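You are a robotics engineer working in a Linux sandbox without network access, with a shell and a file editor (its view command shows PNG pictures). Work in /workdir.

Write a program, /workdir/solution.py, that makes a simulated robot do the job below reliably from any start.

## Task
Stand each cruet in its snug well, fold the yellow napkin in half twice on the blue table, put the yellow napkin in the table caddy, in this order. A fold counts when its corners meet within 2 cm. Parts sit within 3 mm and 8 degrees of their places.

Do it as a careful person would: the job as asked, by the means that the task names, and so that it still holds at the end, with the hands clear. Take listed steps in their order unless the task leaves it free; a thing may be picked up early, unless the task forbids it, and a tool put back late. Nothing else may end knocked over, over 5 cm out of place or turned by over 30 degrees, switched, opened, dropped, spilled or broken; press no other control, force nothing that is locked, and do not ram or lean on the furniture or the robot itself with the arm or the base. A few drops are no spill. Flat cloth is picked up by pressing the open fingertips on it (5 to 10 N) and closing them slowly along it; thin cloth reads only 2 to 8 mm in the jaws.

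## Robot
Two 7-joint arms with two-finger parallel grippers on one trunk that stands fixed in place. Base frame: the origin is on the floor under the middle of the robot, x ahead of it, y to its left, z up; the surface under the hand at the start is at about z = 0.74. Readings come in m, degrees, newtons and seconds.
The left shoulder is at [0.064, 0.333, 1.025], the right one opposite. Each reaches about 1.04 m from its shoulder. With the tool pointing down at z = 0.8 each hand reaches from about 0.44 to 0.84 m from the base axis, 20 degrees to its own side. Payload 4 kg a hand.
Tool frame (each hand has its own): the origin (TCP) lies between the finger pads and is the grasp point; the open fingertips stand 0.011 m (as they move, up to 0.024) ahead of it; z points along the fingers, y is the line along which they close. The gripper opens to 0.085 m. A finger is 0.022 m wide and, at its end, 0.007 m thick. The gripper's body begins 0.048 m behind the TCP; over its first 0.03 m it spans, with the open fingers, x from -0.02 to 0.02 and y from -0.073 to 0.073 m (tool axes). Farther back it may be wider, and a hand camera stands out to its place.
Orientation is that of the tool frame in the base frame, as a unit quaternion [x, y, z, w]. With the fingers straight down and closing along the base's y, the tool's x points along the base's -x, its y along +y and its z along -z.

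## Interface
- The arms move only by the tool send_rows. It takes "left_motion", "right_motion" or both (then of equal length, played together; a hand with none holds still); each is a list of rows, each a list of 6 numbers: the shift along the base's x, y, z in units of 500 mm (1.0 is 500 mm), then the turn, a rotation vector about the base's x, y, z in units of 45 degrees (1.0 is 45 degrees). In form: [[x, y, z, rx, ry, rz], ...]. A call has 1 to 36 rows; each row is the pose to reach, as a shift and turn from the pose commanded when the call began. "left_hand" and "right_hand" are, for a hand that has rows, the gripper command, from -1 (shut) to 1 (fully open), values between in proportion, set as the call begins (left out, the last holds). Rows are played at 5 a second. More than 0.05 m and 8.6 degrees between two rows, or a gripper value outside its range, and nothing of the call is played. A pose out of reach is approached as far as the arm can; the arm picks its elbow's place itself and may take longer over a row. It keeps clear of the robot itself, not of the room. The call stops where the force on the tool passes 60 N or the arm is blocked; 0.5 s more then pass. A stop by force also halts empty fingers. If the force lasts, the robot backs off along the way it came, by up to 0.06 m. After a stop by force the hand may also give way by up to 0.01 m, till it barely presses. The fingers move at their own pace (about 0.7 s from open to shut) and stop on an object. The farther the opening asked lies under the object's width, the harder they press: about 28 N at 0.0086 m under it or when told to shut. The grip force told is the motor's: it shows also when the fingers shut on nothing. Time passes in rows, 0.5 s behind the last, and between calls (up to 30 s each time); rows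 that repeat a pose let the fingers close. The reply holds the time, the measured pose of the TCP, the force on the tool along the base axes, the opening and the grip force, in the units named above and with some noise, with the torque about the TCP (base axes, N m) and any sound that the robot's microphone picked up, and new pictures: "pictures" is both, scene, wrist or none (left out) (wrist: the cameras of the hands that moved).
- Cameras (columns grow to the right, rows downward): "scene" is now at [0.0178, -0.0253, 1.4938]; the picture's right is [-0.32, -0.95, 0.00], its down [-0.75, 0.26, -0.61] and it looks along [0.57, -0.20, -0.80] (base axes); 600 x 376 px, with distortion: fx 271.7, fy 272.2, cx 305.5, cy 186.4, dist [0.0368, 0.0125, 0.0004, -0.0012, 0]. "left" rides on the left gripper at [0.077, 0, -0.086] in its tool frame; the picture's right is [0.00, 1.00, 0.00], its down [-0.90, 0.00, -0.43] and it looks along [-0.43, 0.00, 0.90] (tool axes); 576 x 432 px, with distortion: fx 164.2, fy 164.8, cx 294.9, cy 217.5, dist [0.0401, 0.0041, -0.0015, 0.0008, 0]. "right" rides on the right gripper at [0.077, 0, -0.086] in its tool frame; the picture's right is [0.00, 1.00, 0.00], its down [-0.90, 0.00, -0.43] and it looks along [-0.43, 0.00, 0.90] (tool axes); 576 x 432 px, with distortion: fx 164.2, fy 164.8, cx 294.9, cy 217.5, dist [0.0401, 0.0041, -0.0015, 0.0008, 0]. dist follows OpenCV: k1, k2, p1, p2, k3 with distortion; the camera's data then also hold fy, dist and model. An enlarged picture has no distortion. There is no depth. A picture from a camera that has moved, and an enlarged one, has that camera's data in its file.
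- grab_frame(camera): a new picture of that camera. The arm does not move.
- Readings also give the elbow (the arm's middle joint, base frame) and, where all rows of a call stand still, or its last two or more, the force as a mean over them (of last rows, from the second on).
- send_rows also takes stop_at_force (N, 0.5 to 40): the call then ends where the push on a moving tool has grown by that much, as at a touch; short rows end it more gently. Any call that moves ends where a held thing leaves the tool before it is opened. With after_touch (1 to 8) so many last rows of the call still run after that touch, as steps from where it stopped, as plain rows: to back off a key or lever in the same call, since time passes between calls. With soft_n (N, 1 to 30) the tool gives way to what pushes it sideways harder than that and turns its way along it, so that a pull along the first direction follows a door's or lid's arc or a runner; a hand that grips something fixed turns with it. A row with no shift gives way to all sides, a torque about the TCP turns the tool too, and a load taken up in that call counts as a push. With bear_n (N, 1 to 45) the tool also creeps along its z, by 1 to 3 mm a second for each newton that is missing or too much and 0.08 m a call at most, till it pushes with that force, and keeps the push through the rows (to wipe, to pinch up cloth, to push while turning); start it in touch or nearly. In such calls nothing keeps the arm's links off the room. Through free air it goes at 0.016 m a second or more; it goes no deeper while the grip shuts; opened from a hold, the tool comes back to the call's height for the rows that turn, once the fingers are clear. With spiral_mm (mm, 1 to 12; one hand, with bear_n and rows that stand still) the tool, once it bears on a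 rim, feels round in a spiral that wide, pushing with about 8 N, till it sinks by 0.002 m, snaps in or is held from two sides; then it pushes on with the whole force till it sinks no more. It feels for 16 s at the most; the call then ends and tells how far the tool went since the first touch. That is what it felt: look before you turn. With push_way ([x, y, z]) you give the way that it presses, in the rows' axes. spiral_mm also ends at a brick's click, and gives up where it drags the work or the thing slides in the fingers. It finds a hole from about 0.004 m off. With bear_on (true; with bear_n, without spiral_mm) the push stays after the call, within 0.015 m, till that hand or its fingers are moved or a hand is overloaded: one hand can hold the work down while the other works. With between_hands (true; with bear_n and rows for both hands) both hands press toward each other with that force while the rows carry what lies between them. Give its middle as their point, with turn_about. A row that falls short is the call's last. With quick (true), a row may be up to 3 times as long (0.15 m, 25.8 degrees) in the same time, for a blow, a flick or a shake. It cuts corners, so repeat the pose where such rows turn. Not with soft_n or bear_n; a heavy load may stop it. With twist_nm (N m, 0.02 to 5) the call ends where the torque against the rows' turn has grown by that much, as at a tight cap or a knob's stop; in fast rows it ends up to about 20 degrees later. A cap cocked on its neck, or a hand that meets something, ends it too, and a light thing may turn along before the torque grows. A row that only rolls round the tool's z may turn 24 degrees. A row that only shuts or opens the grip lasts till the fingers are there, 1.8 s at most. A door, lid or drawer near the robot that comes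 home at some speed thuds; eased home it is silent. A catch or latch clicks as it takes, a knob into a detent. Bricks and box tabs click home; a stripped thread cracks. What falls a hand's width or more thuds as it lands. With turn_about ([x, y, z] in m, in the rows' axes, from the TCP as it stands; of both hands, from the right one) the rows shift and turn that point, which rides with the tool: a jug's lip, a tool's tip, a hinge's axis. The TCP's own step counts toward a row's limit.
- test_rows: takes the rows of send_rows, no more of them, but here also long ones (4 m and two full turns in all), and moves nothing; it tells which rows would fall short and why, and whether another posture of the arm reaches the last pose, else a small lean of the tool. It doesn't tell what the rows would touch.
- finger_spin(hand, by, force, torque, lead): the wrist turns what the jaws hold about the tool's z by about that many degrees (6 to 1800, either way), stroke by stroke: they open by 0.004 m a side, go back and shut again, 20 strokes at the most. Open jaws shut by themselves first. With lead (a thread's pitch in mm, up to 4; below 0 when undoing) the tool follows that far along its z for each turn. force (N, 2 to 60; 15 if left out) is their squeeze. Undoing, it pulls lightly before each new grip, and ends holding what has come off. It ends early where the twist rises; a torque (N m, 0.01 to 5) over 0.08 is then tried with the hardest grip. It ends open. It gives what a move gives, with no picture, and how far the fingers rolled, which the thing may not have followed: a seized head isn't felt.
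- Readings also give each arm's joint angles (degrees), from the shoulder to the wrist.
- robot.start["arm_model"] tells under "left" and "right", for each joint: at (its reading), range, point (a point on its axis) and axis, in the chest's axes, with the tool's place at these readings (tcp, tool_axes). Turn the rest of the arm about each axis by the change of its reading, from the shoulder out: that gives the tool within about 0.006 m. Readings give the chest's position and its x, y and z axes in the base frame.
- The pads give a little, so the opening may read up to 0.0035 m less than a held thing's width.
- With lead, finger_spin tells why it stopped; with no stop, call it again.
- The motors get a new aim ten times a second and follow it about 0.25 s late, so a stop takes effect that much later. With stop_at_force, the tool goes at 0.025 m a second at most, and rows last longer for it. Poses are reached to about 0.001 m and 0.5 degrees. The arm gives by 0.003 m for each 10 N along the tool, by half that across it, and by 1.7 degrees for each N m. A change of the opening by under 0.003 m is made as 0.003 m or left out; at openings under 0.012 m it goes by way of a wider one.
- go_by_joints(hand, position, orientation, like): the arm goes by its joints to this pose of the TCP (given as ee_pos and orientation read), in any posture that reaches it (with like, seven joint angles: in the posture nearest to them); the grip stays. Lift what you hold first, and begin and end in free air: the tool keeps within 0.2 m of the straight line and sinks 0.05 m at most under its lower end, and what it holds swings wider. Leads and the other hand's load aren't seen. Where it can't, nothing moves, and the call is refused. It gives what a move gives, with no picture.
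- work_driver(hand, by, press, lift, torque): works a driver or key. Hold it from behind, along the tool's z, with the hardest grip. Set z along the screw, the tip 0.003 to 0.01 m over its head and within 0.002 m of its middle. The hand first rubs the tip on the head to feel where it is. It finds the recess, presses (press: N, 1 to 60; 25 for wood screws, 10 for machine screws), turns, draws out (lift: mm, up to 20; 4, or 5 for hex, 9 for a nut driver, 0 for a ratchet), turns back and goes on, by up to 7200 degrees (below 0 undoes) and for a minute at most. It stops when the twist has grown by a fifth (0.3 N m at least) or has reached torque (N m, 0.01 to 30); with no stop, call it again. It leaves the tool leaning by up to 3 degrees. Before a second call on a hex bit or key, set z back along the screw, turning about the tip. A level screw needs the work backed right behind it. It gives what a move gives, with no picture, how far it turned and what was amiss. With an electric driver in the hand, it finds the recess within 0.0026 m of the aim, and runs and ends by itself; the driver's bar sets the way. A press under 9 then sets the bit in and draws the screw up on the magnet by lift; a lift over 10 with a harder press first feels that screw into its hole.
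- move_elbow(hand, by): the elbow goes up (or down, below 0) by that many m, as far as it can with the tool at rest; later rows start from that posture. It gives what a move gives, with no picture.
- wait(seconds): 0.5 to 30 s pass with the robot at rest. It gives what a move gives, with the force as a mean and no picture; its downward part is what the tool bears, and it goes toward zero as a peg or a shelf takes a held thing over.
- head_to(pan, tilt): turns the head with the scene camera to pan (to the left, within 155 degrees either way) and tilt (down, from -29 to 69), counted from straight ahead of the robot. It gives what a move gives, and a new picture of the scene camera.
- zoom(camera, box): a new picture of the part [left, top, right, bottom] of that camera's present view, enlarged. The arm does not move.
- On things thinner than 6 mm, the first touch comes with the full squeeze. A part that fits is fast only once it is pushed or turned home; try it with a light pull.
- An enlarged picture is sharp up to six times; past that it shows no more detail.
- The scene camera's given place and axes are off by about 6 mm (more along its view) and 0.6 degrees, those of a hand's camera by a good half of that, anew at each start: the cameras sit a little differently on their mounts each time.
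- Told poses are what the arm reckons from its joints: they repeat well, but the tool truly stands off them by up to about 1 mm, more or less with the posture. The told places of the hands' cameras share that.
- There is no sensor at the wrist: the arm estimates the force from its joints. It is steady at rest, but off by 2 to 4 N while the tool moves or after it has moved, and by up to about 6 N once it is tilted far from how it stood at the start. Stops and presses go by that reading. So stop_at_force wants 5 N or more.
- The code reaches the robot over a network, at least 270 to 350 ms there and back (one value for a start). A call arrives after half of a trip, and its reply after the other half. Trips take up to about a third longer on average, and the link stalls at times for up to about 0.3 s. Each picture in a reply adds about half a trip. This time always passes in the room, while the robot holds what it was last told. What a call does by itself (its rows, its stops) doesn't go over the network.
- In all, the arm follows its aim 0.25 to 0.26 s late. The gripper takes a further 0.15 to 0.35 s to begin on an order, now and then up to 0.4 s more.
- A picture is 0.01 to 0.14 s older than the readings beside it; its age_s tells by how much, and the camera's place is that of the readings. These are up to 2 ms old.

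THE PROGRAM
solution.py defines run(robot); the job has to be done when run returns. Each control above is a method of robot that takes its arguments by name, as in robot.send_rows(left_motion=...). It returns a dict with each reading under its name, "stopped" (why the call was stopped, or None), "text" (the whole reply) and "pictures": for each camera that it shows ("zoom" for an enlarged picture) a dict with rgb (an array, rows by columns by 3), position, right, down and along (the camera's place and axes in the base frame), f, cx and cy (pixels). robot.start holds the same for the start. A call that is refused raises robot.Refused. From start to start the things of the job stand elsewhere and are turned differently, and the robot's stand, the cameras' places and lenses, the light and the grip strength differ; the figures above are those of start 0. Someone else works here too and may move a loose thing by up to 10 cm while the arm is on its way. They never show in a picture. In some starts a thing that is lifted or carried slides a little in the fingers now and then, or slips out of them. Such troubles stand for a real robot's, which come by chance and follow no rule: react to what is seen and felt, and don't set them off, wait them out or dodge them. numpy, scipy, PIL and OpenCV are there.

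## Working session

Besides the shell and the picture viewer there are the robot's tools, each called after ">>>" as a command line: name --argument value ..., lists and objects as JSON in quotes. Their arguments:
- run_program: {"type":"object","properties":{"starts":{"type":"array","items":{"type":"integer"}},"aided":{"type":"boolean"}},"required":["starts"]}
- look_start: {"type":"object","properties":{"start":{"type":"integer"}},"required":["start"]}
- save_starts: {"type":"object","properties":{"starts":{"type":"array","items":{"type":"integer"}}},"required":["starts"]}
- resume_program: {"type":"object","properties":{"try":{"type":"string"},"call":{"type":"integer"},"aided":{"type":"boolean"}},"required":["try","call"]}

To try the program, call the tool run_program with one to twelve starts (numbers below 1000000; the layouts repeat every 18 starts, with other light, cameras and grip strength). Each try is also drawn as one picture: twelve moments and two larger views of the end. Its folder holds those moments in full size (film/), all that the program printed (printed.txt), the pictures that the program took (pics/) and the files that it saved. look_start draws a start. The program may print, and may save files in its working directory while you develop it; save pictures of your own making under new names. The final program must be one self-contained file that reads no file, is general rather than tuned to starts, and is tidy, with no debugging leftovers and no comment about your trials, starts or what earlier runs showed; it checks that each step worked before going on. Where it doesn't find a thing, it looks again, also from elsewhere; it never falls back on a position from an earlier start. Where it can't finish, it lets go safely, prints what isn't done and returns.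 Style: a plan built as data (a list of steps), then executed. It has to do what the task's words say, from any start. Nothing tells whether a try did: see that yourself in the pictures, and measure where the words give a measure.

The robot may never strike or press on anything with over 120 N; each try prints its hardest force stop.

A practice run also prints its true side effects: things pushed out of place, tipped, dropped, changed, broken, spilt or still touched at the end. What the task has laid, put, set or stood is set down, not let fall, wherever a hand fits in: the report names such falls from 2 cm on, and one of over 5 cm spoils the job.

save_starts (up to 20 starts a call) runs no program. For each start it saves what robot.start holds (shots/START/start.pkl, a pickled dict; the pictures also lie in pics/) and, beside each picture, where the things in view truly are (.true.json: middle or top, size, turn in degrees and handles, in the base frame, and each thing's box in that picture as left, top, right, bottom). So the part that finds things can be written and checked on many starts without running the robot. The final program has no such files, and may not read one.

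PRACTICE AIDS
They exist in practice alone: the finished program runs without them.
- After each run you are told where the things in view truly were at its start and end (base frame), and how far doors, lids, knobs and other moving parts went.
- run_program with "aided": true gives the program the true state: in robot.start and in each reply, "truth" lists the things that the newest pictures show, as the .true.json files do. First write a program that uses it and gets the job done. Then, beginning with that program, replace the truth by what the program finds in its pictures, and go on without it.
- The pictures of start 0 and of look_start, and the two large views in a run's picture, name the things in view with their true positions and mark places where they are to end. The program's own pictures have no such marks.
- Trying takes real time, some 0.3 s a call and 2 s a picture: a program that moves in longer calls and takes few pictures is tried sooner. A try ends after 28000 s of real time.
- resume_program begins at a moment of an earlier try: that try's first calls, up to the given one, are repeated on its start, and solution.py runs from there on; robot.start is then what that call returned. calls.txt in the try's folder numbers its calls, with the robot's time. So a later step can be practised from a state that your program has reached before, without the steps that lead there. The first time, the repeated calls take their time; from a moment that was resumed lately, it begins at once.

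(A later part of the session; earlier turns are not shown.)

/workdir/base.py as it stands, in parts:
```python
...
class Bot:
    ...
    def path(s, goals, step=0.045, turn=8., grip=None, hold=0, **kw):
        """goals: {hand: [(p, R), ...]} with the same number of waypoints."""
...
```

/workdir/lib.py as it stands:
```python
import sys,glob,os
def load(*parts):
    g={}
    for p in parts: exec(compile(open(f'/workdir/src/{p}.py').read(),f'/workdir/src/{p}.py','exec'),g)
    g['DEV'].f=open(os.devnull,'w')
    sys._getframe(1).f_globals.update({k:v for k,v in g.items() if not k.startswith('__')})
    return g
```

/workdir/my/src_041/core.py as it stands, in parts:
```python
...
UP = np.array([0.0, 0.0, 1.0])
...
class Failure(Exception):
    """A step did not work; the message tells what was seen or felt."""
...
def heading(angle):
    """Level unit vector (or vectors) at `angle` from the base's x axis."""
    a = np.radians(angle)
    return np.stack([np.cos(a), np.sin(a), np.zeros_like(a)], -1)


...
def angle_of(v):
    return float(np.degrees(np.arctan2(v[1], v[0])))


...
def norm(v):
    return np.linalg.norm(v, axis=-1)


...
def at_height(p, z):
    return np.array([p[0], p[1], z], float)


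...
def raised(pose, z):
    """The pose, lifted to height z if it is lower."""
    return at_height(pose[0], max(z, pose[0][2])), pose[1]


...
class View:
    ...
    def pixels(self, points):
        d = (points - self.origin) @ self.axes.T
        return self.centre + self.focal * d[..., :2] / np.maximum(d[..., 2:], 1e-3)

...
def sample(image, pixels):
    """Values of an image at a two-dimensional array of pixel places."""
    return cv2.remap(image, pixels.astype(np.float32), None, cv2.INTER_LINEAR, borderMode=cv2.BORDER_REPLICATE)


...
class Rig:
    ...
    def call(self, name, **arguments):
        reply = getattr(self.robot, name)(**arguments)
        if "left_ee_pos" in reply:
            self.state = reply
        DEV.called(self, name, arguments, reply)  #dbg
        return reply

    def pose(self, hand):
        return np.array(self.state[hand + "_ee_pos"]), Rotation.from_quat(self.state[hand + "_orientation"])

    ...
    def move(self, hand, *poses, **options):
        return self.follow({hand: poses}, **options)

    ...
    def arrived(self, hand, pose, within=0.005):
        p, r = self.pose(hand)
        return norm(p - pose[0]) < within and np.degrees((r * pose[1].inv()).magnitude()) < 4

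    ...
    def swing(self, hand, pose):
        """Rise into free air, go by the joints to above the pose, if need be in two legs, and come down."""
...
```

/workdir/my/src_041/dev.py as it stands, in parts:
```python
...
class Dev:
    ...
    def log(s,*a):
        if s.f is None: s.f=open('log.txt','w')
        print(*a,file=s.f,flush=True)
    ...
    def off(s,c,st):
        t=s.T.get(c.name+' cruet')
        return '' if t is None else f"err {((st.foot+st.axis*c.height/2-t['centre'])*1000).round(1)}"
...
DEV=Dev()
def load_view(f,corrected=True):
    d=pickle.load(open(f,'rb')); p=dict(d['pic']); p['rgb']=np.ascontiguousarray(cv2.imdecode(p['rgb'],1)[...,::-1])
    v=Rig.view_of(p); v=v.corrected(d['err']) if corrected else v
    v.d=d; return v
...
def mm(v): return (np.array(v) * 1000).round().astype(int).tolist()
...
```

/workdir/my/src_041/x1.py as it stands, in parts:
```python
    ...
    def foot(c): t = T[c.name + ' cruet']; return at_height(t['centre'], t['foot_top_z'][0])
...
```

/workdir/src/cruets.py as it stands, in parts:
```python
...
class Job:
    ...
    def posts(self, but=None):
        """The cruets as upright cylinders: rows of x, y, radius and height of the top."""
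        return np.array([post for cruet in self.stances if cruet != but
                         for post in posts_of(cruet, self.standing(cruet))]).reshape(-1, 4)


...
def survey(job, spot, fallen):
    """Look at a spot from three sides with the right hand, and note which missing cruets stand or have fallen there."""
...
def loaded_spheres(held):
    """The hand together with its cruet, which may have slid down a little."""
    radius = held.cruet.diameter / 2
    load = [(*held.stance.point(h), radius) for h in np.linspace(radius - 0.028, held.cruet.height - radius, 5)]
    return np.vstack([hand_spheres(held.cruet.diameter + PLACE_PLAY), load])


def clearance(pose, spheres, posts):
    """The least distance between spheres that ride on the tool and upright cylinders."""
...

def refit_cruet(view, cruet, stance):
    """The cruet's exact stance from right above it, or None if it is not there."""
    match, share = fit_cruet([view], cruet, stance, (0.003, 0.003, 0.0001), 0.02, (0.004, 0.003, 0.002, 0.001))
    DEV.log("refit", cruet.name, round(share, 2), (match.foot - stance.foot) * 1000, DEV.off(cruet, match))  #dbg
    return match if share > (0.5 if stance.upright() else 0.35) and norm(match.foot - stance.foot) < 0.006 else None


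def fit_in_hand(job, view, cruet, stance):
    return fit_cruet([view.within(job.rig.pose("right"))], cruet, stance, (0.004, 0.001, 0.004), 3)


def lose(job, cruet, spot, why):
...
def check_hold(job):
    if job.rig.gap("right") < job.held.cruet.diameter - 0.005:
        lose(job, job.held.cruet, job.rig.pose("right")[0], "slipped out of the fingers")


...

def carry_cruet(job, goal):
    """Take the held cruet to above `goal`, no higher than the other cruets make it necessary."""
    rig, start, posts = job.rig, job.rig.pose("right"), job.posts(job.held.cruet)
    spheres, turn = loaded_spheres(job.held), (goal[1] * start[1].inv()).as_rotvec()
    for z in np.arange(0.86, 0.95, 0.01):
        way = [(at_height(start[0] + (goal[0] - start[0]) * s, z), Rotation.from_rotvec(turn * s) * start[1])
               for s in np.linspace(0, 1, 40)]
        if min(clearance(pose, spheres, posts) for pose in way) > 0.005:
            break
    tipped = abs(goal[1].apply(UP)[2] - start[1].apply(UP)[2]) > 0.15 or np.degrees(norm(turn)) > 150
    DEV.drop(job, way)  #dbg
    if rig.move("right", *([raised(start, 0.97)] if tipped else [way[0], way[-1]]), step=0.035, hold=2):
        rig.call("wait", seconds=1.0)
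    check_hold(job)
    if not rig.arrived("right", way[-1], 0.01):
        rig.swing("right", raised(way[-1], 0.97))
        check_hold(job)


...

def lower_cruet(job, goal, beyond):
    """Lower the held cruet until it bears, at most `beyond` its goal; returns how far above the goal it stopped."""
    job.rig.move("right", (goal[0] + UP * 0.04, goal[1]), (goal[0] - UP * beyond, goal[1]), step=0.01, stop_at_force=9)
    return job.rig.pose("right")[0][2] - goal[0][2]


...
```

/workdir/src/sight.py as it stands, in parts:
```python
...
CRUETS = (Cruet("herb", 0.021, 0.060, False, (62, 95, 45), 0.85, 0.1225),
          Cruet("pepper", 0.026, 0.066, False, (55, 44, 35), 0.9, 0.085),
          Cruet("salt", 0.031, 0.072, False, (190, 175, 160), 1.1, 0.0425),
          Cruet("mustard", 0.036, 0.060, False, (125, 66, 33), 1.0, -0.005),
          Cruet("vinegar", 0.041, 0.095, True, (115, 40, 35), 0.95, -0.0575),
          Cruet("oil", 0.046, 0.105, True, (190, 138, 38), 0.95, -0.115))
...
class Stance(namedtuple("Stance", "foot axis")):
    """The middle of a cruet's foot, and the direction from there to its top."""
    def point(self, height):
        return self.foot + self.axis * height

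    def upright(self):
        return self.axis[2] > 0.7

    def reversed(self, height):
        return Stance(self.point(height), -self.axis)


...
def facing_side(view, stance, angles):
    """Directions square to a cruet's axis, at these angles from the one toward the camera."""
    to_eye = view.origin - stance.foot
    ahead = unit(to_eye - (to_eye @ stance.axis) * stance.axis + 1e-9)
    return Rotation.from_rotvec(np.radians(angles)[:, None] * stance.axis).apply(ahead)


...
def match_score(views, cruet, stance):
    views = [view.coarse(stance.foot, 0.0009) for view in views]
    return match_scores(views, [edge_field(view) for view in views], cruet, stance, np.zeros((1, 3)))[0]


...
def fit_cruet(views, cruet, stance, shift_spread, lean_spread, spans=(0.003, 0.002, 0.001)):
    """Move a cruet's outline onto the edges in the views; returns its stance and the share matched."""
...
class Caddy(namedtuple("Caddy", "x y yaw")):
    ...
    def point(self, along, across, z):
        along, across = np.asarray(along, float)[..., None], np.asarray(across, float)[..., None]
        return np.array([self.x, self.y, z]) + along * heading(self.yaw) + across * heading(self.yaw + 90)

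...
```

```bash
cd /workdir && cat src/cloth.py
```

```text
# ---------------------------------------------------------------- sliding the napkin on the table

BEST_LEAN = -4.5
PRESS = dict(bear_n=6, push_way=[0, 0, -1])


def view_from_above(job, middle):
    park(job, "left")
    target = job.edge.point((0.21, middle))
    job.rig.swing("right", viewpoint(target, 0.38, job.edge.yaw, 11))
    return job.rig.look("right", target, 0.27)


def view_napkin(job):
    """The napkin as the right hand's camera sees it from above: in its lane, or else to either side of it."""
    for middle in job.lane + np.array([0, 0.25, -0.25]):
        view = view_from_above(job, middle)
        job.edge = fit_edge(view, job.edge, middle) or job.edge
        with suppress(Failure):
            return Napkin(view, job.edge, middle)
    raise Failure("the napkin is not in sight")


def find_napkin(job):
    """Find the table's edge, the napkin, and the lane between the other things in which to fold it."""
    job.edge = job.edge or near_edge(job.table)
    DEV.tag = "find"  #dbg
    job.lane = job.edge.place(job.table.mean(0))[1]
    with suppress(Failure):
        job.lane = Napkin(view_table(job), job.edge, job.lane).middle[1]
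    right, left = view_napkin(job).room()
    job.lane = float(np.clip((right + left) / 2, left - SIDE / 2 - 0.035, left - SIDE / 2 - 0.012))
    DEV.log("R lane", job.edge, right, left, job.lane)  #dbg
    job.rig.turn_head(job.edge.point((0.15, job.lane)))


def lead(job, *stages, **options):
    """Lead the hands through stages, each a pose for every hand, and check that they got there."""
    rig = job.rig
    stopped = rig.follow({hand: [stage[hand] for stage in stages] for hand in stages[0]}, **options)
    if not stopped and 0.003 < max(norm(rig.pose(hand)[0] - p) for hand, (p, _) in stages[-1].items()) < 0.015:
        stopped = go(job, stages[-1], **options)
    for hand, pose in stages[-1].items():
        if not rig.arrived(hand, pose, 0.008):
            raise Failure(f"the {hand} hand did not get to its place: {stopped or 'out of reach'}")


def go(job, stage, **options):
    """Lead the hands toward one stage; returns why the robot stopped, if it did."""
    return job.rig.follow({hand: [pose] for hand, pose in stage.items()}, **options)


def stay(job, hands, **options):
    return go(job, {hand: job.rig.pose(hand) for hand in hands}, **options)


def shifted(poses, by):
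    return {hand: (p + by, r) for hand, (p, r) in poses.items()}


def rise(job, hands):
    go(job, {hand: raised(job.rig.pose(hand), FREE_Z) for hand in hands}, hold=0)


def hover(job, poses):
    """Bring these hands over their poses, and the other one out of the way."""
    park(job, *(hand for hand in HANDS if hand not in poses))
    for hand in HANDS[::-1]:
        if hand in poses and not job.rig.swing(hand, raised(poses[hand], FREE_Z)):
            raise Failure(f"the {hand} hand does not get over the napkin")


def pressing(point, yaw, tilt=0, gap=0.0):
    """The pose in which the fingertips just touch `point` from above."""
    turn = tool(yaw, tilt)
    return point + UP * 0.011 * np.sin(np.radians(tilt)) - turn.apply(UP * tip_reach(gap)), turn


def press_and_lead(job, stages, gap):
    """Press the fingertips on the napkin in the first stage, and slide it through the others."""
    rig, start = job.rig, stages[0]
    hover(job, start)
    lead(job, shifted(start, UP * 0.03), start, grip=gap, hold=2)
    stay(job, start, hold=4, **PRESS)
    sunk = {hand: UP * (rig.pose(hand)[0] - start[hand][0])[2] for hand in start}
    rig.follow({hand: [(stage[hand][0] + sunk[hand], stage[hand][1]) for stage in stages[1:]] for hand in start},
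               step=0.011, hold=0, **PRESS)
    rise(job, start)


def fingertip_poses(job, hand, points, gap=0.0):
    """Poses for pressing on these points in turn, as upright as the reach allows and clear of the cruets."""
    arm, spheres, posts, options = job.rig.arms[hand], hand_spheres(gap), job.posts(), []
    for turn in (0, 15, -15, 30, -30, 45, -45):
        yaw = arm.bearing(points[0]) + turn
        for tilt in range(0, 56, 2):
            poses = [pressing(point, yaw, tilt, gap) for point in points]
            if all(arm.stretch(raised(pose, z)) < WRIST_REACH - 0.01 for pose in poses for z in (TABLE_Z, FREE_Z)):
                room = min(clearance(pose, spheres, posts) for pose in poses)
                options.append((min(room, 0.015) - abs(turn) * 1e-5, room, poses))
                break
    _, room, poses = max(options, key=lambda option: option[0], default=(0, -1.0, None))
    DEV.log("R tips", hand, round(room, 3))  #dbg
    if room < 0:
        raise Failure(f"the {hand} hand has no free way to the napkin")
    return poses


def drag(job, ways):
    """Drag points of the napkin with shut fingertips; `ways` gives each hand its places."""
    poses = {hand: fingertip_poses(job, hand, job.edge.point(places, 0.004)) for hand, places in ways.items()}
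    press_and_lead(job, [dict(zip(poses, stage)) for stage in zip(*poses.values())], 0.0)


def slide(job, way):
    """Shift and turn the whole napkin under the right hand's open fingertips, through (place, angle)."""
    press_and_lead(job, [{"right": pressing(job.edge.point(place, 0.004), job.edge.yaw + angle, gap=FULL_GAP)}
                         for place, angle in way], FULL_GAP)


def stretch_diagonal(job, napkin):
    """Hold the near left corner and draw the far right one away, which opens the folds and undoes a shear."""
    corners = napkin.near_corners()
    angle = side_of(corners)[1]
    inward, right = toward(angle), toward(angle - 90)
    held = corners[0] + 0.025 * (inward + right)
    far = napkin.tip(angle - 45) - 0.02 * inward - 0.035 * right
    length = max(0.393, norm(far - held) + 0.008 + 0.003 * min(napkin.lean() - BEST_LEAN, 5))
    DEV.log("R stretch", DEV.mm(held), DEV.mm(far), DEV.mm([norm(far - held), length]))  #dbg
    drag(job, {"left": [held, held], "right": [far, held + length * toward(angle - 44)]})


def draw_back(job, napkin):
    """Draw what hangs over the edge back onto the table; cloth can be pulled but not pushed."""
    depth = min(0.24, napkin.outline[:, 0].max() - 0.07)
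    row = napkin.outline[np.abs(napkin.outline[:, 0] - depth) < 0.02, 1]
    ends = (row.max() - 0.04, row.min() + 0.04)
    drag(job, {hand: [(depth, along), (depth + 0.045, along)] for hand, along in zip(HANDS, ends)})


def draw_near(job, napkin):
    """Draw the crumpled napkin into its lane by its near left corner, and only then toward the table's edge."""
    along, lane = napkin.tip(135)[1] - 0.07, job.lane + SIDE / 2 - 0.07
    inward = napkin.near_side(along) + 0.014
    drag(job, {"right": [(inward, along), (inward, lane), (0.055, lane)]})


def draw_corners(job, corners, goal):
    """Draw both near corners to a line along the table's edge, at `goal` inward from it."""
    across, span = unit(corners[0] - corners[1]), min(norm(corners[0] - corners[1]) + 0.004, SIDE) / 2 - 0.025
    inward = np.array([across[1], -across[0]])
    drag(job, {hand: [corner + 0.04 * inward - side * 0.025 * across, (goal + 0.04, job.lane + side * span)]
               for hand, corner, side in zip(HANDS, corners, (1, -1))})


def spread_napkin(job, overhang):
    """Draw the napkin out square, with its near side straight and a little over the table's edge.

    What hangs over the edge droops and looks too short, so the last pull is measured on the table.
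    """
    pulled, stretches, droop = False, 0, -0.011
    for _ in range(12):
        DEV.tag = "spread"  #dbg
        napkin = view_napkin(job)
        corners = napkin.near_corners()
        nearest, farthest = corners[:, 0].min(), corners[:, 0].max()
        DEV.log("R spread", round(napkin.lean(), 1), DEV.corners(job, corners))  #dbg
        staged = farthest < 0.05 and farthest - nearest < 0.03 and abs(corners[:, 1].mean() - job.lane) < 0.025
        if pulled and nearest > -0.04 and farthest < droop:
            return napkin
        if nearest + farthest < -0.01 or pulled and nearest < -0.008:
            draw_back(job, napkin)
            pulled, droop = False, 0.005
        elif staged and (not stretches or napkin.lean() > BEST_LEAN + 2 and stretches < 3):
            stretch_diagonal(job, napkin)
            pulled, stretches = False, stretches + 1
        elif corners[0][0] > 0.11:
            draw_near(job, napkin)
        else:
            pulled = staged and nearest > -0.008
            draw_corners(job, corners, -overhang if pulled else 0.015)
    raise Failure("the napkin's near side does not come to lie along the table's edge")


def turn_strip(job):
    """Turn the once folded napkin clockwise until one of its ends faces the robot."""
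    DEV.tag = "turn"  #dbg
    napkin = view_napkin(job)
    if abs(np.sin(np.radians(napkin.angle))) < 0.3:
        return
    angle, way = (napkin.angle - 20) % 180 - 70, []
    for share in np.linspace(0, 1, 7):
        turned = np.radians(90 * share)
        clear = 0.01 + SIDE / 2 * np.sin(turned) + SIDE / 4 * np.cos(turned) if share else 0
        place = (max(napkin.middle[0], clear), napkin.middle[1] + (job.lane - napkin.middle[1]) * share)
        way.append((place, angle + (-90 - angle) * share))
    slide(job, way)


def bring_to_edge(job, overhang, press_at):
    """Slide the folded napkin until its near side lies square to the table's edge and hangs over it.

    What hangs over is in shade, so the last pull is measured on the table and checked at the far side.
    """
    far_side = None
    for _ in range(6):
        DEV.tag = "edge"  #dbg
        napkin = view_napkin(job)
        corners = napkin.near_corners()
        ends = np.array([(napkin.near_side(along), along) for along in corners[:, 1] + [-0.02, 0.02]])
        DEV.log("R edge", DEV.mm([far_side or 0, napkin.outline[:, 0].max()]), DEV.mm(ends), DEV.corners(job, corners))  #dbg
        if far_side and abs(napkin.outline[:, 0].max() - far_side) < 0.008 and ends[:, 0].max() < 0.004:
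            return napkin
        middle, angle = side_of(ends)
        far_side = ((napkin.outline - middle) @ toward(angle)).max() - overhang if ends[:, 0].min() > 0.004 else None
        goal = -overhang if far_side else 0.02
        slide(job, [(middle + toward(angle) * press_at, angle), ((goal + press_at, job.lane), 0)])
    raise Failure("the napkin does not come to lie at the table's edge")


# ---------------------------------------------------------------- holding and folding the napkin

LANDING = 0.035

# Each hand's distance from its corner and its yaw; the napkin's overhang; how far it then hangs down, and in which way.
Grasp = namedtuple("Grasp", "hands overhang length slant")
Fold = namedtuple("Fold", "grasp width allowance skew largest")
FIRST_FOLD = Fold(Grasp({"left": (-0.0225, -20), "right": (0.0225, 32)}, 0.019, SIDE, 0),
                  width=SIDE - 0.002, allowance=(-0.007, 0.007), skew=3.0, largest=(0.378, 0.19))
SECOND_FOLD = Fold(Grasp({"left": (-0.03, -35), "right": (0.0225, 45)}, 0.025, SIDE, 0),
                   width=0.0, allowance=(-0.012, -0.005), skew=0.0, largest=(0.205, 0.195))
CORNER_GRASP = Grasp({"left": (-0.042, -18)}, 0.031, 0.205, -35)


def facing(tip, yaw, gap):
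    """The pose in which the fingers stand one above the other, and the lower one ends at `tip`."""
    turn = tool(yaw, 55, 270)
    return tip - turn.apply([0, gap / 2, tip_reach(gap)]), turn


def withdrawn(pose, back, lift):
    return pose[0] - at_height(pose[1].apply(UP), 0) * back + UP * lift, pose[1]


class Hold:
    """Hands that hold one side of the napkin, and move as one with that side.

    A stage tells where the held part of that side is: its place, its height, and how it is turned and tipped forward.
    """

    def __init__(self, job, grasp, poses, place, height):
        self.job, self.length, self.slant, self.place = job, grasp.length, grasp.slant, place
        start, back = job.edge.point(place, height), Rotation.from_euler("z", -job.edge.yaw, degrees=True)
        self.grips = {hand: (back.apply(p - start), back * r) for hand, (p, r) in poses.items()}

    def widen(self, by):
        self.grips = {hand: (p + heading(90) * np.sign(p[1]) * by / 2, r) for hand, (p, r) in self.grips.items()}

    def at(self, place, height, angle=0, dip=0):
        turn = Rotation.from_euler("ZYZ", [self.job.edge.yaw + angle + self.slant, dip, -self.slant], degrees=True)
        origin = self.job.edge.point(place, height)
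        return {hand: (origin + turn.apply(p), turn * r) for hand, (p, r) in self.grips.items()}

    def within_reach(self, place, height, angle=0, dip=0):
        """The stage, tipped forward as far as asked or else as the arms' reach allows."""
        stages = [self.at(place, height, angle, less) for less in np.arange(dip, -21, -5)]
        stretches = [max(self.job.rig.arms[hand].stretch(pose) for hand, pose in stage.items()) for stage in stages]
        return stages[np.maximum(stretches, WRIST_REACH - 0.01).argmin()]

    def laying(self, end, angle, floor=0.0, dip=20):
        """Stages that trail the hanging napkin out flat, turned by `angle`, until the held part is at `end`."""
        hanging = self.length + np.array([(0.005, 0.045), (0, -0.01), (-0.06, -0.02)])
        return [self.within_reach(end + toward(angle + self.slant) * ahead, floor + height, angle, dip)
                for ahead, height in (*hanging, (0.025, 0.06), (0, 0.02))]

    def firm(self, least=0.0007):
        return [least < self.job.rig.gap(hand) < 0.009 for hand in self.grips]

    def lead(self, *stages, **options):
        lead(self.job, *stages, **options)
        DEV.log("R hold", [self.job.rig.gap(hand) for hand in self.grips])  #dbg
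        if not all(self.firm()):
            raise Failure("the napkin slipped out of the fingers")

    def release(self, gap=0.016, back=0.043, lift=0.006):
        stay(self.job, self.grips, grip=max(gap, *map(self.job.rig.gap, self.grips)))
        self.job.hold = None
        go(self.job, {hand: withdrawn(self.job.rig.pose(hand), back, lift) for hand in self.grips}, step=0.01, hold=0)
        rise(self.job, self.grips)

    def lay_back(self):
        """Lay the napkin down in its lane as it lay before, and let go."""
        rig, stages = self.job.rig, self.laying(np.array([0.04, self.place[1]]), 0)
        for stage in [{hand: raised(rig.pose(hand), p[2]) for hand, (p, _) in stages[0].items()}] + stages:
            for _ in range(3):
                if not any(self.firm()) or not go(self.job, stage, step=0.02, hold=0):
                    break
        self.release(0.022)


def view_lane(job):
    DEV.tag += "H"  #dbg
    return job.rig.look("scene", job.edge.point((0.15, job.lane)), 0.3)


def align_head(job, napkin):
    """The table's edge as the head camera sees it, shifted so that its places agree with the hand camera's."""
    view = view_lane(job)
    edge = fit_edge(view, job.edge, job.lane) or job.edge
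    along = (Napkin(view, edge, job.lane, depth=0.11).near_corners() - napkin.near_corners())[0, 1]
    job.head_edge = Edge(*edge.point((0, along))[:2], edge.yaw)


def has_moved(job, napkin):
    """Whether the head camera now sees the table's blue where the napkin lay."""
    rgb, seen = job.head_edge.chart(job.lane).draw(view_lane(job), TABLE_Z)
    inner = cv2.erode(napkin.mask.astype(np.uint8), disc(0.014 / napkin.chart.cell)) > 0
    DEV.log("R bare", (inner & seen & (blueness(rgb) > 0.15)).sum())  #dbg
    return (inner & seen & (blueness(rgb) > 0.15)).sum() * napkin.chart.cell ** 2 > 0.001


def take_overhang(job, napkin, grasp):
    """Take the overhanging side by its faces, next to its corners.

    The lower fingers lift it from below and then stand still while the jaws shut, so that the layers do not shift.
    """
    rig, edge, corners, height = job.rig, job.edge, napkin.near_corners(), 0.009
    places = {hand: np.array([0.002 - 0.011 * abs(np.sin(np.radians(yaw))), corner[1] + inset])
              for corner, (hand, (inset, yaw)) in zip(corners, grasp.hands.items())}

    def fingers(back, height, gap=0.06):
        return {hand: facing(edge.point(places[hand] - toward(yaw) * back, height), edge.yaw + yaw, gap)
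                for hand, (_, yaw) in grasp.hands.items()}

    align_head(job, napkin)
    hover(job, fingers(0.052, -0.028))
    lead(job, fingers(0.052, -0.028), grip=0.06, step=0.035)
    if has_moved(job, napkin):
        raise Failure("the napkin no longer lies where it lay")
    place = np.array([0.0025 - grasp.overhang, corners[:, 1].mean() if len(places) == 2 else places["left"][1]])
    job.hold = Hold(job, grasp, fingers(0, height, 0), place, height)
    for back in (0.0095, 0.0135):
        lead(job, fingers(back, -0.028), step=0.012, stop_at_force=10)
        if not go(job, fingers(back, 0.003), step=0.008, hold=0, stop_at_force=10):
            break
    else:
        raise Failure("a finger catches under the table's edge")
    lead(job, fingers(0, height), step=0.008)
    for gap in (0.04, 0.02, 0.0):
        paths = {hand: [rig.pose(hand), pose] for hand, pose in fingers(0, height, gap).items()}
        rig.follow(paths, grip=gap, hold=0 if gap else 3)
    DEV.log("R taken", [rig.gap(hand) for hand in places], DEV.corners(job, napkin.near_corners()))  #dbg
    if not all(job.hold.firm(0.0011)):
        job.hold.release(0.04, lift=0.0)
        raise Failure("the napkin's side was not caught")
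    job.hold.lead(job.hold.at(place, 0.05), step=0.02, hold=0)
    return job.hold


def fold_over(job, napkin, fold):
    """Hang the napkin up by its near side, draw its far side onto the table, and lay the near side on it."""
    corners, lane = napkin.near_corners(), job.lane
    width = corners[0, 1] - corners[1, 1]
    hold = take_overhang(job, napkin, fold.grasp)
    wider = np.clip(fold.width - width, 0, 0.02)
    hold.widen(wider)
    hold.lead(hold.at((0.02, lane), 0.2, dip=15), hold.at((0.02, lane), 0.37, dip=25),
              hold.at((-0.06, lane), 0.37, dip=25), step=0.025, hold=2)
    DEV.snap(job, "hang")  #dbg
    hold.lead(hold.at((-0.05, lane), 0.14, dip=25), hold.at((LANDING + 0.2, lane), 0.14), step=0.02, hold=2)
    lying = Napkin(view_lane(job), job.head_edge, lane, depth=0.13)
    lower = lying.near_corners()
    DEV.log("R lower", DEV.corners(job, lower))  #dbg
    if abs(norm(lower[0] - lower[1]) - width - wider) > 0.04 or np.ptp(lower[:, 0]) > 0.045:
        raise Failure("the napkin's far side has not come to lie straight")
    inward = np.mean([lying.near_side(along) for along in np.linspace(lower[0, 1] - 0.02, lower[1, 1] + 0.02, 7)])
    goal = np.array([inward, lower[0, 1] - (width + wider) / 2]) + fold.allowance
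    hold.lead(*(hold.at(goal + INWARD * ahead, height, fold.skew)
                for ahead, height in ((0.15, 0.15), (0.04, 0.06), (0, 0.024), (0, 0.014))), step=0.013, hold=2)
    DEV.snap(job, "laid")  #dbg
    hold.release()


def fold_once(job):
    napkin = spread_napkin(job, FIRST_FOLD.grasp.overhang)
    DEV.tag = "f1"  #dbg
    fold_over(job, napkin, FIRST_FOLD)


def fold_again(job):
    napkin = bring_to_edge(job, SECOND_FOLD.grasp.overhang, 0.12)
    DEV.tag = "f2"  #dbg
    fold_over(job, napkin, SECOND_FOLD)


def check_fold(job, fold):
    """A fold whose corners do not meet shows as an outline that is too large."""
    DEV.tag = "done"  #dbg
    napkin = view_napkin(job)
    DEV.folded(job, napkin)  #dbg
    if napkin.length > fold.largest[0] or napkin.width > fold.largest[1]:
        raise Failure(f"the folded napkin measures {napkin.length * 1000:.0f} by {napkin.width * 1000:.0f} mm")


# ---------------------------------------------------------------- putting the napkin in the caddy

def bay(job):
    """The place of the middle of the caddy's open compartment."""
    return job.edge.place(job.caddy.point(0, BAY_ACROSS, 0))


def update_caddy(job, view, partial=False):
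    """Find the caddy in a hand camera's picture; returns how far it has moved, as far as that view can tell."""
    caddy, score = spot_caddy(view, Chart.around(job.caddy, 0.32, 0.002), job.caddy.yaw + np.arange(-21, 22, 1.5))
    DEV.log("R caddy", np.array(caddy) - job.caddy, round(score, 2))  #dbg
    moved = norm(np.array(caddy[:2]) - job.caddy[:2])
    if not partial and score < (0.3 if moved < 0.05 else 0.45):
        raise Failure("the caddy is not in sight")
    if score < (0.6 if moved < 0.05 or partial else 0.45):
        return 0.0
    job.caddy = caddy
    return moved


def plan_laying(job, hold):
    """The stages that lay the napkin in the caddy: squarely in its middle, as far as reach and cruets allow."""
    arm, spheres, posts, options = job.rig.arms["left"], hand_spheres(0.022), job.posts(), []
    yaw, aside = job.caddy.yaw - job.edge.yaw, SIDE / 4 + CORNER_GRASP.hands["left"][0]
    for side, along, across, dip in product((0, 90, 180, 270), (0, -0.04, 0.04), (0, -0.014), (20, 32, 44)):
        angle = wrap(yaw + side)
        middle = bay(job) + toward(yaw) * along + toward(yaw + 90) * across
        end = middle - toward(angle) * SIDE / 4 + toward(angle + 90) * aside
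        stages = hold.laying(end, angle, CADDY_FLOOR - TABLE_Z, dip)
        poses = [stage["left"] for stage in stages] + [withdrawn(stages[-1]["left"], 0.04, 0.02)]
        overreach = max(0, max(arm.stretch(pose) for pose in poses) - WRIST_REACH)
        room = min(clearance(pose, spheres, posts) for pose in poses)
        if overreach < 0.025 and room > 0.002:
            cost = 3e-5 * abs(angle) + 1e-4 * dip + 0.05 * abs(along) + 0.2 * abs(across) + 0.5 * overreach
            options.append((cost - min(room, 0.015), stages))
            DEV.options[id(stages)] = (round(angle), along, across, dip, round(room, 3), round(overreach, 3))  #dbg
    for _, stages in sorted(options, key=lambda option: option[0]):
        if arm.solve(stages[-1]["left"]) is not None:
            DEV.log("R option", DEV.options[id(stages)]); DEV.chosen = DEV.options[id(stages)]  #dbg
            return stages
    raise Failure("the hand has no free way into the caddy")


def put_in_caddy(job):
    """Take the napkin where its four corners meet, so that they stay together, and trail it into the caddy."""
    find_caddy(job)
    job.lane = min(job.lane + 0.08, view_napkin(job).room()[1] - SIDE / 4 - 0.03)
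    napkin = bring_to_edge(job, CORNER_GRASP.overhang, 0.075)
    DEV.tag = "f3"  #dbg
    hold = take_overhang(job, napkin, CORNER_GRASP)
    high = hold.length + 0.135
    hold.lead(*(hold.within_reach(hold.place + INWARD * 0.07, height, dip=20) for height in (0.16, high)), step=0.015)
    for _ in range(4):
        hold.lead(hold.within_reach(bay(job) - INWARD * 0.06, high, dip=20), step=0.025, hold=3)
        DEV.tag = "over"  #dbg
        if update_caddy(job, job.rig.look("left", at_height(job.caddy, CADDY_TOP), 0.3)) > 0.03:
            continue
        stages = plan_laying(job, hold)
        hold.lead(stages[0], step=0.02, hold=3)
        if update_caddy(job, job.rig.look("left", at_height(job.caddy, CADDY_TOP), 0.3), partial=True) < 0.012:
            hold.lead(*stages[1:], step=0.012, hold=2)
            DEV.snap(job, "laid")  #dbg
            hold.release(0.022, 0.04, 0.02)
            return
    raise Failure("the caddy does not stay in its place")


def check_caddy(job):
    """See that the napkin lies within the caddy's open compartment, and slide it in if it rests on the rim."""
    for _ in range(3):
        DEV.tag = "incaddy"  #dbg
        view = view_from_above(job, bay(job)[1])
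        update_caddy(job, view)
        napkin = Napkin(view, job.edge, bay(job)[1], 0.014)
        axes = toward(job.caddy.yaw - job.edge.yaw + np.array([0, 90]))
        low, high = np.percentile((napkin.chart.places[napkin.white] - bay(job)) @ axes.T, (0.5, 99.5), 0)
        DEV.folded(job, napkin); DEV.log("R bay", DEV.mm(low), DEV.mm(high))  #dbg
        if np.all(np.maximum(-low, high) < BAY_SIZE / 2 + 0.004):
            return
        if norm(low + high) > 0.18 or max(high - low) > 0.23:
            break
        points = job.edge.point([bay(job) + (low + high) / 2 @ axes, bay(job)], 0.011)
        press_and_lead(job, [{"left": pose} for pose in fingertip_poses(job, "left", points)], 0.0)
    raise Failure("the napkin does not lie within the caddy")
```

```bash
cd /workdir && cat t_refit.py; cat my/o0.txt my/o1.txt | awk '$4<0.62' | head -60; cat my/o0.txt my/o1.txt | wc -l; sed -n 306,314p src/cruets.py
```

```text
from lib import *
g=load('core','dev','sight','seen','cruets')
part=int(sys.argv[1]); byname={c.name:c for c in CRUETS}
for k,d in enumerate(sorted(glob.glob('runs/043_*')+glob.glob('runs/038_*'))):
    if k%2!=part: continue
    st=None
    for f in sorted(glob.glob(d+'/v*_near.pkl')+glob.glob(d+'/v*_open.pkl')+glob.glob(d+'/v*_held.pkl')):
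        v=load_view(f); c=byname[f.split('_')[-2]]; kind=f.split('_')[-1][:4]
        t=[t for t in v.d['truth'] if t['name']==c.name+' cruet']
        if not t or t[0]['tilt']>10: continue
        t=t[0]; foot=np.array(t['centre'])-UP*c.height/2; foot[2]=0.7465 if foot[2]>0.743 else 0.74
        if kind=='near' or st is None: st=Stance(foot,UP); st=fit_cruet([v],c,st,(0.003,0.003,0.0001),0.02,(0.005,0.004))[0]
        out=[]
        for zs in (0.0001,0.002):
            m,s=fit_cruet([v],c,st,(0.003,0.003,zs),0.02,(0.004,0.003,0.002,0.001))
            neg=max(fit_cruet([v],c,Stance(st.foot+heading(a)*r,UP),(0.003,0.003,zs),0.02,(0.004,0.003,0.002,0.001))[1] for a,r in ((0,0.045),(180,0.05))) if kind!='held' else 0
            out+=[round(s,2),round(neg,2),*((m.foot-st.foot)*1000).round(1)]
        if kind=='near': st=Stance(at_height(m.foot,st.foot[2]),UP)
        print(d[5:],c.name,kind,*out,flush=True)
038_start378 herb held 0.53 0 -0.1 -0.7 0.0 0.57 0 3.6 -2.7 8.2
038_start389 herb held 0.6 0 0.2 -1.7 0.0 0.54 0 1.7 -3.0 6.1
043_start424 herb held 0.55 0 -0.0 -1.2 0.0 0.63 0 3.3 -2.0 7.1
043_start424 pepper held 0.56 0 0.1 0.5 0.0 0.62 0 1.7 -0.5 3.2
043_start426 pepper held 0.51 0 0.8 0.2 0.0 0.52 0 2.2 -1.0 4.9
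043_start419 herb held 0.56 0 0.4 -0.7 0.0 0.56 0 0.9 -1.1 2.7
043_start421 salt open 0.5 0.32 -1.0 -0.3 0.1 0.98 0.31 -0.7 -0.6 3.4
043_start421 salt open 0.46 0.29 -0.6 -0.3 0.1 1.0 0.32 -0.2 -0.5 3.4
043_start421 salt open 0.46 0.33 -1.0 -0.5 0.1 0.98 0.29 -0.6 -0.7 3.4
043_start421 salt open 0.48 0.34 -0.8 -0.2 0.1 1.0 0.32 -0.4 -0.6 3.5
043_start421 salt open 0.46 0.32 -1.1 -0.5 0.1 1.0 0.33 -0.8 -0.8 3.4
043_start421 salt open 0.46 0.28 -0.8 -0.4 0.1 0.98 0.28 -0.4 -0.6 3.2
043_start421 salt open 0.42 0.34 -0.9 -0.5 0.1 1.0 0.34 -0.5 -0.7 3.5
043_start421 salt open 0.46 0.29 -0.7 -0.4 0.1 0.98 0.32 -0.3 -0.7 3.6
043_start429 herb held 0.56 0 -0.3 -1.1 0.0 0.58 0 1.6 -3.2 7.7
043_start429 pepper held 0.59 0 0.7 0.2 0.1 0.62 0 2.7 0.0 5.4
428
        carries.append(Carry(merit, min(pick.room, place.room), tilt, pick.pose, place.pose))
    return max(carries, key=lambda carry: carry.merit)


def next_cruet(job):
    """Narrow ones first, so that no tall one stands beside the next well, unless one is hemmed in."""
    rooms = {}
    for cruet in CRUETS:
        if cruet not in job.seated and max(rooms.values(), default=0) < 0.005:
```

```bash
cd /workdir && cat t_surv.py; ls runs | tr '\n' ' ' | head -c 6000; echo; grep -l "R DROPPED\|_fallen" runs/*/log.txt | tr '\n' ' '
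```

```text
# replay saved surveys through the present survey() with all cruets missing
from lib import *
import types,time
g=load('core','dev','sight','seen','cruets')
for d in sorted(sum([glob.glob(f'runs/{p}') for p in sys.argv[1].split(',')],[])):
    fs=sorted(glob.glob(d+'/v*survey.pkl')); T={}
    for f in sorted(glob.glob(d+'/v*table.pkl'))[:2]:
        for t in load_view(f).d['truth']:
            if 'centre' in t: T[t['name']]=t
    for k in eval(sys.argv[2]):
        if 3*k+3>len(fs): continue
        views=[load_view(f) for f in fs[3*k:3*k+3]]
        for v in views:
            for t in v.d['truth']:
                if 'centre' in t: T[t['name']]=t
        job=Job.__new__(Job); it=iter(views)
        job.rig=types.SimpleNamespace(arms={'right':types.SimpleNamespace(bearing=lambda p:0)},swing=lambda *a:0,look=lambda *a:next(it))
        c=T['table caddy']; job.caddy=Caddy(*c['centre'][:2],c['yaw']); job.stances={}; job.seated=set(); job.last_seen=None
        tb=spot_table(load_view(sorted(glob.glob(d+'/v*table.pkl'))[0])); job.table=tb
        spot=views[1].on_plane(np.array(views[1].rgb.shape[1::-1])/2,0.77); t0=time.time()
        survey(job,spot,k>0)
        print(d[5:],k,mm(spot[:2]),[(c.name,'up' if s.upright() else 'LIE',mm([norm(s.point(c.height/2)-T[c.name+' cruet']['centre'])])[0] if c.name+' cruet' in T else None) for c,s in job.stances.items()],round(time.time()-t0),flush=True)
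002_start1 003_start0 004_start0 006_start0 006_start18 006_start36 006_start54 006_start72 006_start90 007_start0 007_start18 007_start36 007_start54 007_start72 007_start90 008_start0 008_start18 008_start36 008_start54 009_start0 009_start18 009_start36 009_start54 010_start0 010_start18 010_start36 010_start54 010_start72 010_start90 011_start0 011_start1 011_start2 011_start3 012_start4 012_start7 013_start19 013_start20 013_start21 013_start23 013_start24 013_start26 013_start27 013_start28 013_start29 013_start31 013_start33 013_start35 014_start25 014_start28 014_start29 014_start31 015_start0 015_start18 015_start36 015_start54 015_start72 015_start90 016_start0 016_start18 016_start36 017_start0 017_start18 017_start36 018_start0 018_start18 018_start36 019_start0 019_start18 019_start36 019_start54 019_start72 019_start90 020_start0 020_start18 020_start36 020_start54 020_start72 020_start90 021_start0 021_start18 021_start36 021_start54 021_start72 021_start90 022_start0 022_start18 022_start36 022_start54 022_start72 023_start0 023_start18 023_start36 023_start54 024_start0 024_start18 024_start36 024_start54 024_start72 024_start90 025_start0 025_start18 025_start36 025_start54 025_start72 025_start90 026_start0 026_start18 026_start36 026_start54 026_start72 026_start90 027_start0 027_start18 027_start36 027_start54 027_start72 027_start90 028_start0 028_start1 028_start10 028_start11 028_start15 028_start17 028_start2 028_start3 028_start4 028_start5 028_start6 028_start8 029_start1 029_start10 029_start12 029_start13 029_start14 029_start15 029_start16 029_start2 029_start6 029_start7 029_start8 029_start9 030_start1 030_start10 030_start13 030_start14 030_start15 030_start17 030_start2 030_start29 030_start3 030_start31 030_start8 030_start9 031_start216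 031_start217 031_start229 031_start234 031_start235 031_start247 031_start252 031_start253 031_start265 031_start270 031_start271 031_start283 032_start217 032_start218 032_start219 032_start222 032_start223 032_start224 032_start226 032_start227 032_start230 032_start231 032_start233 032_start252 033_start0 033_start1 033_start2 033_start3 033_start4 033_start5 034_start1 034_start13 034_start15 034_start16 034_start219 034_start224 034_start29 034_start3 034_start31 034_start4 034_start7 034_start8 035_start1 035_start13 035_start15 035_start16 035_start219 035_start224 035_start29 035_start3 035_start31 035_start4 035_start7 035_start8 036_start327 036_start328 036_start332 036_start339 036_start345 036_start346 036_start350 036_start357 036_start363 036_start364 036_start368 036_start375 037_start327 037_start328 037_start332 037_start339 038_start378 038_start380 038_start382 038_start383 038_start384 038_start386 038_start387 038_start388 038_start389 038_start390 038_start392 038_start395 039_start10 039_start26 039_start28 039_start44 039_start46 039_start62 039_start64 039_start8 040_start396 040_start397 040_start398 040_start400 040_start401 040_start402 040_start403 040_start404 040_start405 040_start406 040_start408 040_start413 041_start414 041_start415 041_start416 041_start417 042_start414 043_start418 043_start419 043_start420 043_start421 043_start422 043_start423 043_start424 043_start425 043_start426 043_start427 043_start428 043_start429 
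runs/033_start0/log.txt runs/033_start1/log.txt runs/033_start2/log.txt runs/033_start3/log.txt runs/033_start4/log.txt runs/033_start5/log.txt runs/038_start386/log.txt runs/038_start387/log.txt runs/043_start420/log.txt 
```

```bash
cd /workdir && python - <<'EOF'
import re
s=open('src/cruets.py').read()
old=s[s.index('def refit_cruet('):s.index('def fit_in_hand(')]
new='''def refit_cruet(view, cruet, stance):
    """The cruet's exact stance from right above it, or None if it is not there; it may look a little too near."""
    for nearer in (0.0001, 0.002):
        match, share = fit_cruet([view], cruet, stance, (0.003, 0.003, nearer), 0.02, (0.004, 0.003, 0.002, 0.001))
        DEV.log("refit", cruet.name, round(share, 2), (match.foot - stance.foot) * 1000, DEV.off(cruet, match))  #dbg
        if share > (0.5 if stance.upright() else 0.35) and norm(match.foot - stance.foot) < 0.006:
            return Stance(at_height(match.foot, stance.foot[2]), match.axis)
    return None


'''
s=s.replace(old,new)
old=s[s.index('def carry_cruet('):s.index('def lower_cruet(')]
new='''def level_way(job, goal):
    """Poses that take the held cruet to above `goal`, no higher than the other cruets make it necessary."""
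    (p, r), spheres, posts = job.rig.pose("right"), loaded_spheres(job.held), job.posts(job.held.cruet)
    turn = (goal[1] * r.inv()).as_rotvec()
    for z in max(0.86, p[2]) + np.arange(0, 0.09, 0.01):
        way = [(at_height(p + (goal[0] - p) * s, z), Rotation.from_rotvec(turn * s) * r) for s in np.linspace(0, 1, 40)]
        if min(clearance(pose, spheres, posts) for pose in way) > 0.005:
            break
    return way


def carry_cruet(job, goal):
    """Take the held cruet to above `goal`; where the hand has to tip or turn far, it goes by the joints."""
    rig, start, way = job.rig, job.rig.pose("right"), level_way(job, goal)
    tips, turns = abs(goal[1].apply(UP)[2] - start[1].apply(UP)[2]), np.degrees((goal[1] * start[1].inv()).magnitude())
    DEV.drop(job, way)  #dbg
    if rig.move("right", *([raised(start, 0.97)] if tips > 0.15 or turns > 150 else way[::39]), step=0.035, hold=2):
        rig.call("wait", seconds=1.0)
    check_hold(job)
    if not rig.arrived("right", way[-1], 0.01):
        rig.swing("right", raised(way[-1], 0.97))
        check_hold(job)


def poise_cruet(job, goal):
    """Bring the held cruet to just above the pose in which it is to be set down."""
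    rig, (first, *_, above) = job.rig, level_way(job, goal)
    rig.move("right", first, above, above, above, (goal[0] + UP * 0.05, goal[1]), step=0.03, hold=2)
    check_hold(job)
    if norm((rig.pose("right")[0] - goal[0])[:2]) > 0.003:
        raise Failure(f"the hand does not get the {job.held.cruet.name} cruet over its place")


'''
s=s.replace(old,new)
s=s.replace('''    if rig.move("right", *([raised(start, 0.97)] if tips > 0.15 or turns > 150 else way[::39]), step=0.035, hold=2):
''','''    poses = [raised(start, 0.97)] if tips > 0.15 or turns > 150 else [way[0], way[-1]]
    if rig.move("right", *poses, step=0.035, hold=2):
''')
open('src/cruets.py','w').write(s)
EOF
python - <<'EOF'
import sys; sys.path.insert(0,'/workdir')
from lib import *
g=load('core','dev','sight','seen','cruets')
for d in ['033_start0','033_start1','033_start2','033_start3','033_start4','033_start5','038_start386','038_start387','043_start420']:
    fs=sorted(glob.glob('/workdir/runs/'+d+'/v*survey.pkl'))
    for k in range(len(fs)//3):
        v=load_view(fs[3*k+1])
        L=[t for t in v.d['truth'] if 'cruet' in t['name'] and 'centre' in t and t.get('tilt',0)>20]
        if L: print(d,k,os.path.basename(fs[3*k]),[(t['name'],t['tilt'],t['yaw']) for t in L])
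print(L, [t for t in load_view(fs[-2]).d['truth'] if 'salt' in t['name']])
EOF
```

```text
033_start0 1 v046_survey.pkl [('herb cruet', 90, 88.0)]
033_start0 2 v073_survey.pkl [('herb cruet', 48, 158.0)]
033_start0 3 v079_survey.pkl [('herb cruet', 48, 158.0)]
033_start0 4 v085_survey.pkl [('herb cruet', 48, 158.0)]
033_start0 5 v091_survey.pkl [('herb cruet', 48, 158.0)]
033_start0 6 v115_survey.pkl [('herb cruet', 48, 158.0)]
033_start0 7 v121_survey.pkl [('herb cruet', 48, 158.0)]
033_start0 8 v127_survey.pkl [('herb cruet', 48, 158.0)]
033_start0 9 v133_survey.pkl [('herb cruet', 48, 158.0)]
033_start0 10 v139_survey.pkl [('herb cruet', 48, 158.0)]
033_start0 11 v145_survey.pkl [('herb cruet', 48, 158.0)]
033_start0 12 v151_survey.pkl [('herb cruet', 48, 158.0)]
033_start0 13 v158_survey.pkl [('herb cruet', 48, 158.0)]
033_start0 14 v164_survey.pkl [('herb cruet', 48, 158.0)]
033_start0 15 v174_survey.pkl [('herb cruet', 48, 158.0)]
033_start0 16 v180_survey.pkl [('herb cruet', 48, 158.0)]
033_start0 17 v190_survey.pkl [('herb cruet', 48, 158.0)]
033_start0 18 v196_survey.pkl [('herb cruet', 48, 158.0)]
033_start0 19 v202_survey.pkl [('herb cruet', 48, 158.0)]
033_start0 20 v208_survey.pkl [('herb cruet', 48, 158.0)]
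033_start0 21 v214_survey.pkl [('herb cruet', 48, 158.0)]
033_start0 22 v220_survey.pkl [('herb cruet', 48, 158.0)]
033_start0 23 v226_survey.pkl [('herb cruet', 48, 158.0)]
033_start1 3 v182_survey.pkl [('oil cruet', 90, -16.0)]
033_start2 2 v104_survey.pkl [('salt cruet', 90, -96.0)]
033_start2 3 v170_survey.pkl [('mustard cruet', 90, -64.0), ('salt cruet', 180, -79.0)]
033_start2 4 v189_survey.pkl [('mustard cruet', 90, -109.0), ('salt cruet', 180, -79.0)]
033_start2 5 v246_survey.pkl [('salt cruet', 180, -79.0)]
033_start2 6 v256_survey.pkl [('salt cruet', 180, -79.0)]
033_start2 7 v274_survey.pkl [('vinegar cruet', 90, -144.0), ('salt cruet', 180, -79.0)]
033_start5 1 v064_survey.pkl [('pepper cruet', 90, -152.0)]
033_start5 2 v156_survey.pkl [('pepper cruet', 180, 72.0)]
033_start5 3 v215_survey.pkl [('pepper cruet', 180, 72.0)]
038_start386 1 v143_survey.pkl [('oil cruet', 90, -9.0)]
038_start387 1 v104_survey.pkl [('oil cruet', 90, -31.0)]
043_start420 1 v074_survey.pkl [('pepper cruet', 90, 128.0)]
043_start420 2 v082_survey.pkl [('pepper cruet', 90, 128.0)]
043_start420 3 v088_survey.pkl [('pepper cruet', 90, 128.0)]
043_start420 4 v176_survey.pkl [('salt cruet', 90, 127.0), ('pepper cruet', 171, -12.0)]
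[{'name': 'salt cruet', 'centre': [0.625, 0.079, 0.763], 'size': [0.031, 0.031, 0.072], 'yaw': 127.0, 'tilt': 90, 'foot_top_z': [0.742, 0.783]}, {'name': 'pepper cruet', 'centre': [0.66, -0.062, 0.78], 'size': [0.026, 0.026, 0.066], 'yaw': -12.0, 'tilt': 171, 'foot_top_z': [0.745, 0.816]}] [{'name': 'salt cruet', 'centre': [0.625, 0.079, 0.763], 'size': [0.031, 0.031, 0.072], 'yaw': 127.0, 'tilt': 90, 'foot_top_z': [0.742, 0.783]}]
```

```bash
cd /workdir && cat > t_lie.py <<'EOF'
from lib import *
import pickle
g=load('core','dev','sight','seen','cruets')
by={c.name:c for c in CRUETS}
cases=[('033_start0',1,'herb'),('033_start2',2,'salt'),('033_start2',3,'mustard'),('033_start2',4,'mustard'),('033_start5',1,'pepper'),('043_start420',1,'pepper'),('043_start420',2,'pepper'),('043_start420',3,'pepper'),('043_start420',4,'salt')]
rows=[];out=[]
for d,k,n in cases:
    c=by[n]; fs=sorted(glob.glob('runs/'+d+'/v*survey.pkl'))[3*k:3*k+3]; views=[load_view(f) for f in fs]
    t=[t for t in views[1].d['truth'] if t['name']==n+' cruet'][0]; mid=np.array(t['centre'])
    best=max(((match_score(views,c,st),st) for a in range(0,360,6) for st in [Stance(mid-heading(a)*c.height/2,heading(a))]),key=lambda x:x[0])[1]
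    res=[]
    for st in (best,best.reversed(c.height)):
        f,s=fit_cruet(views,c,st,(0.005,0.005,0.005),8,(0.006,0.004,0.003,0.002,0.001)); res.append((f,s,match_score(views,c,f)/c.clarity))
    print(d,k,n,[(round(angle_of(f.axis)),round(s,2),round(m,2),mm(f.point(c.height/2)-mid)) for f,s,m in res])
    out.append((d,k,n,fs,[r[0] for r in res],mid))
    st=Stance(mid-res[0][0].axis*c.height/2,res[0][0].axis)
    strips=[]
    for v in views:
        hs=np.arange(-0.012,0.085,0.00025); ac=np.arange(-0.025,0.025,0.00025)
        ahead=facing_side(v,st,[0,90]); 
        P=st.point(hs[None,:,None])+ac[:,None,None]*ahead[1]+np.sqrt(np.maximum((c.diameter/2)**2-ac**2,0))[:,None,None]*ahead[0]
        im=sample(v.rgb,v.pixels(P)).copy(); im[:,48]=(255,0,0); im[:,48+int(c.height/0.00025)]=(255,0,0); strips.append(im)
    rows.append(np.hstack(strips))
pickle.dump([(d,k,n,fs,[tuple(s) for s in ss],mid) for d,k,n,fs,ss,mid in out],open('my/lie.pkl','wb'))
cv2.imwrite('my/a.png',np.vstack(rows)[...,::-1])
EOF
python t_lie.py
```

```text
033_start0 1 herb [(178, 0.85, np.float64(0.91), [-1, 0, -1]), (-3, 0.82, np.float64(0.83), [3, -1, -1])]
033_start2 2 salt [(176, 0.87, np.float64(0.93), [0, 0, -2]), (-4, 0.86, np.float64(1.03), [5, 0, -2])]
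033_start2 3 mustard [(26, 0.86, np.float64(0.92), [3, 1, -2]), (-154, 0.82, np.float64(0.79), [-2, -1, -2])]
033_start2 4 mustard [(161, 0.81, np.float64(0.73), [2, 1, -2]), (-18, 0.79, np.float64(0.8), [6, -1, 0])]
033_start5 1 pepper [(116, 0.73, np.float64(0.79), [-3, 0, -2]), (-63, 0.71, np.float64(0.83), [-2, -4, 0])]
043_start420 1 pepper [(38, 0.75, np.float64(0.82), [1, 0, -3]), (-142, 0.73, np.float64(0.67), [-3, -3, -3])]
043_start420 2 pepper [(0, 0.0, np.float64(0.0), [0, 0, 0]), (180, 0.0, np.float64(0.0), [0, 0, 0])]
043_start420 3 pepper [(36, 0.79, np.float64(0.79), [1, 0, -1]), (-142, 0.76, np.float64(0.67), [-3, -2, -5])]
043_start420 4 salt [(37, 0.95, np.float64(1.08), [0, 0, 0]), (-143, 0.89, np.float64(0.95), [-4, -3, 0])]
```

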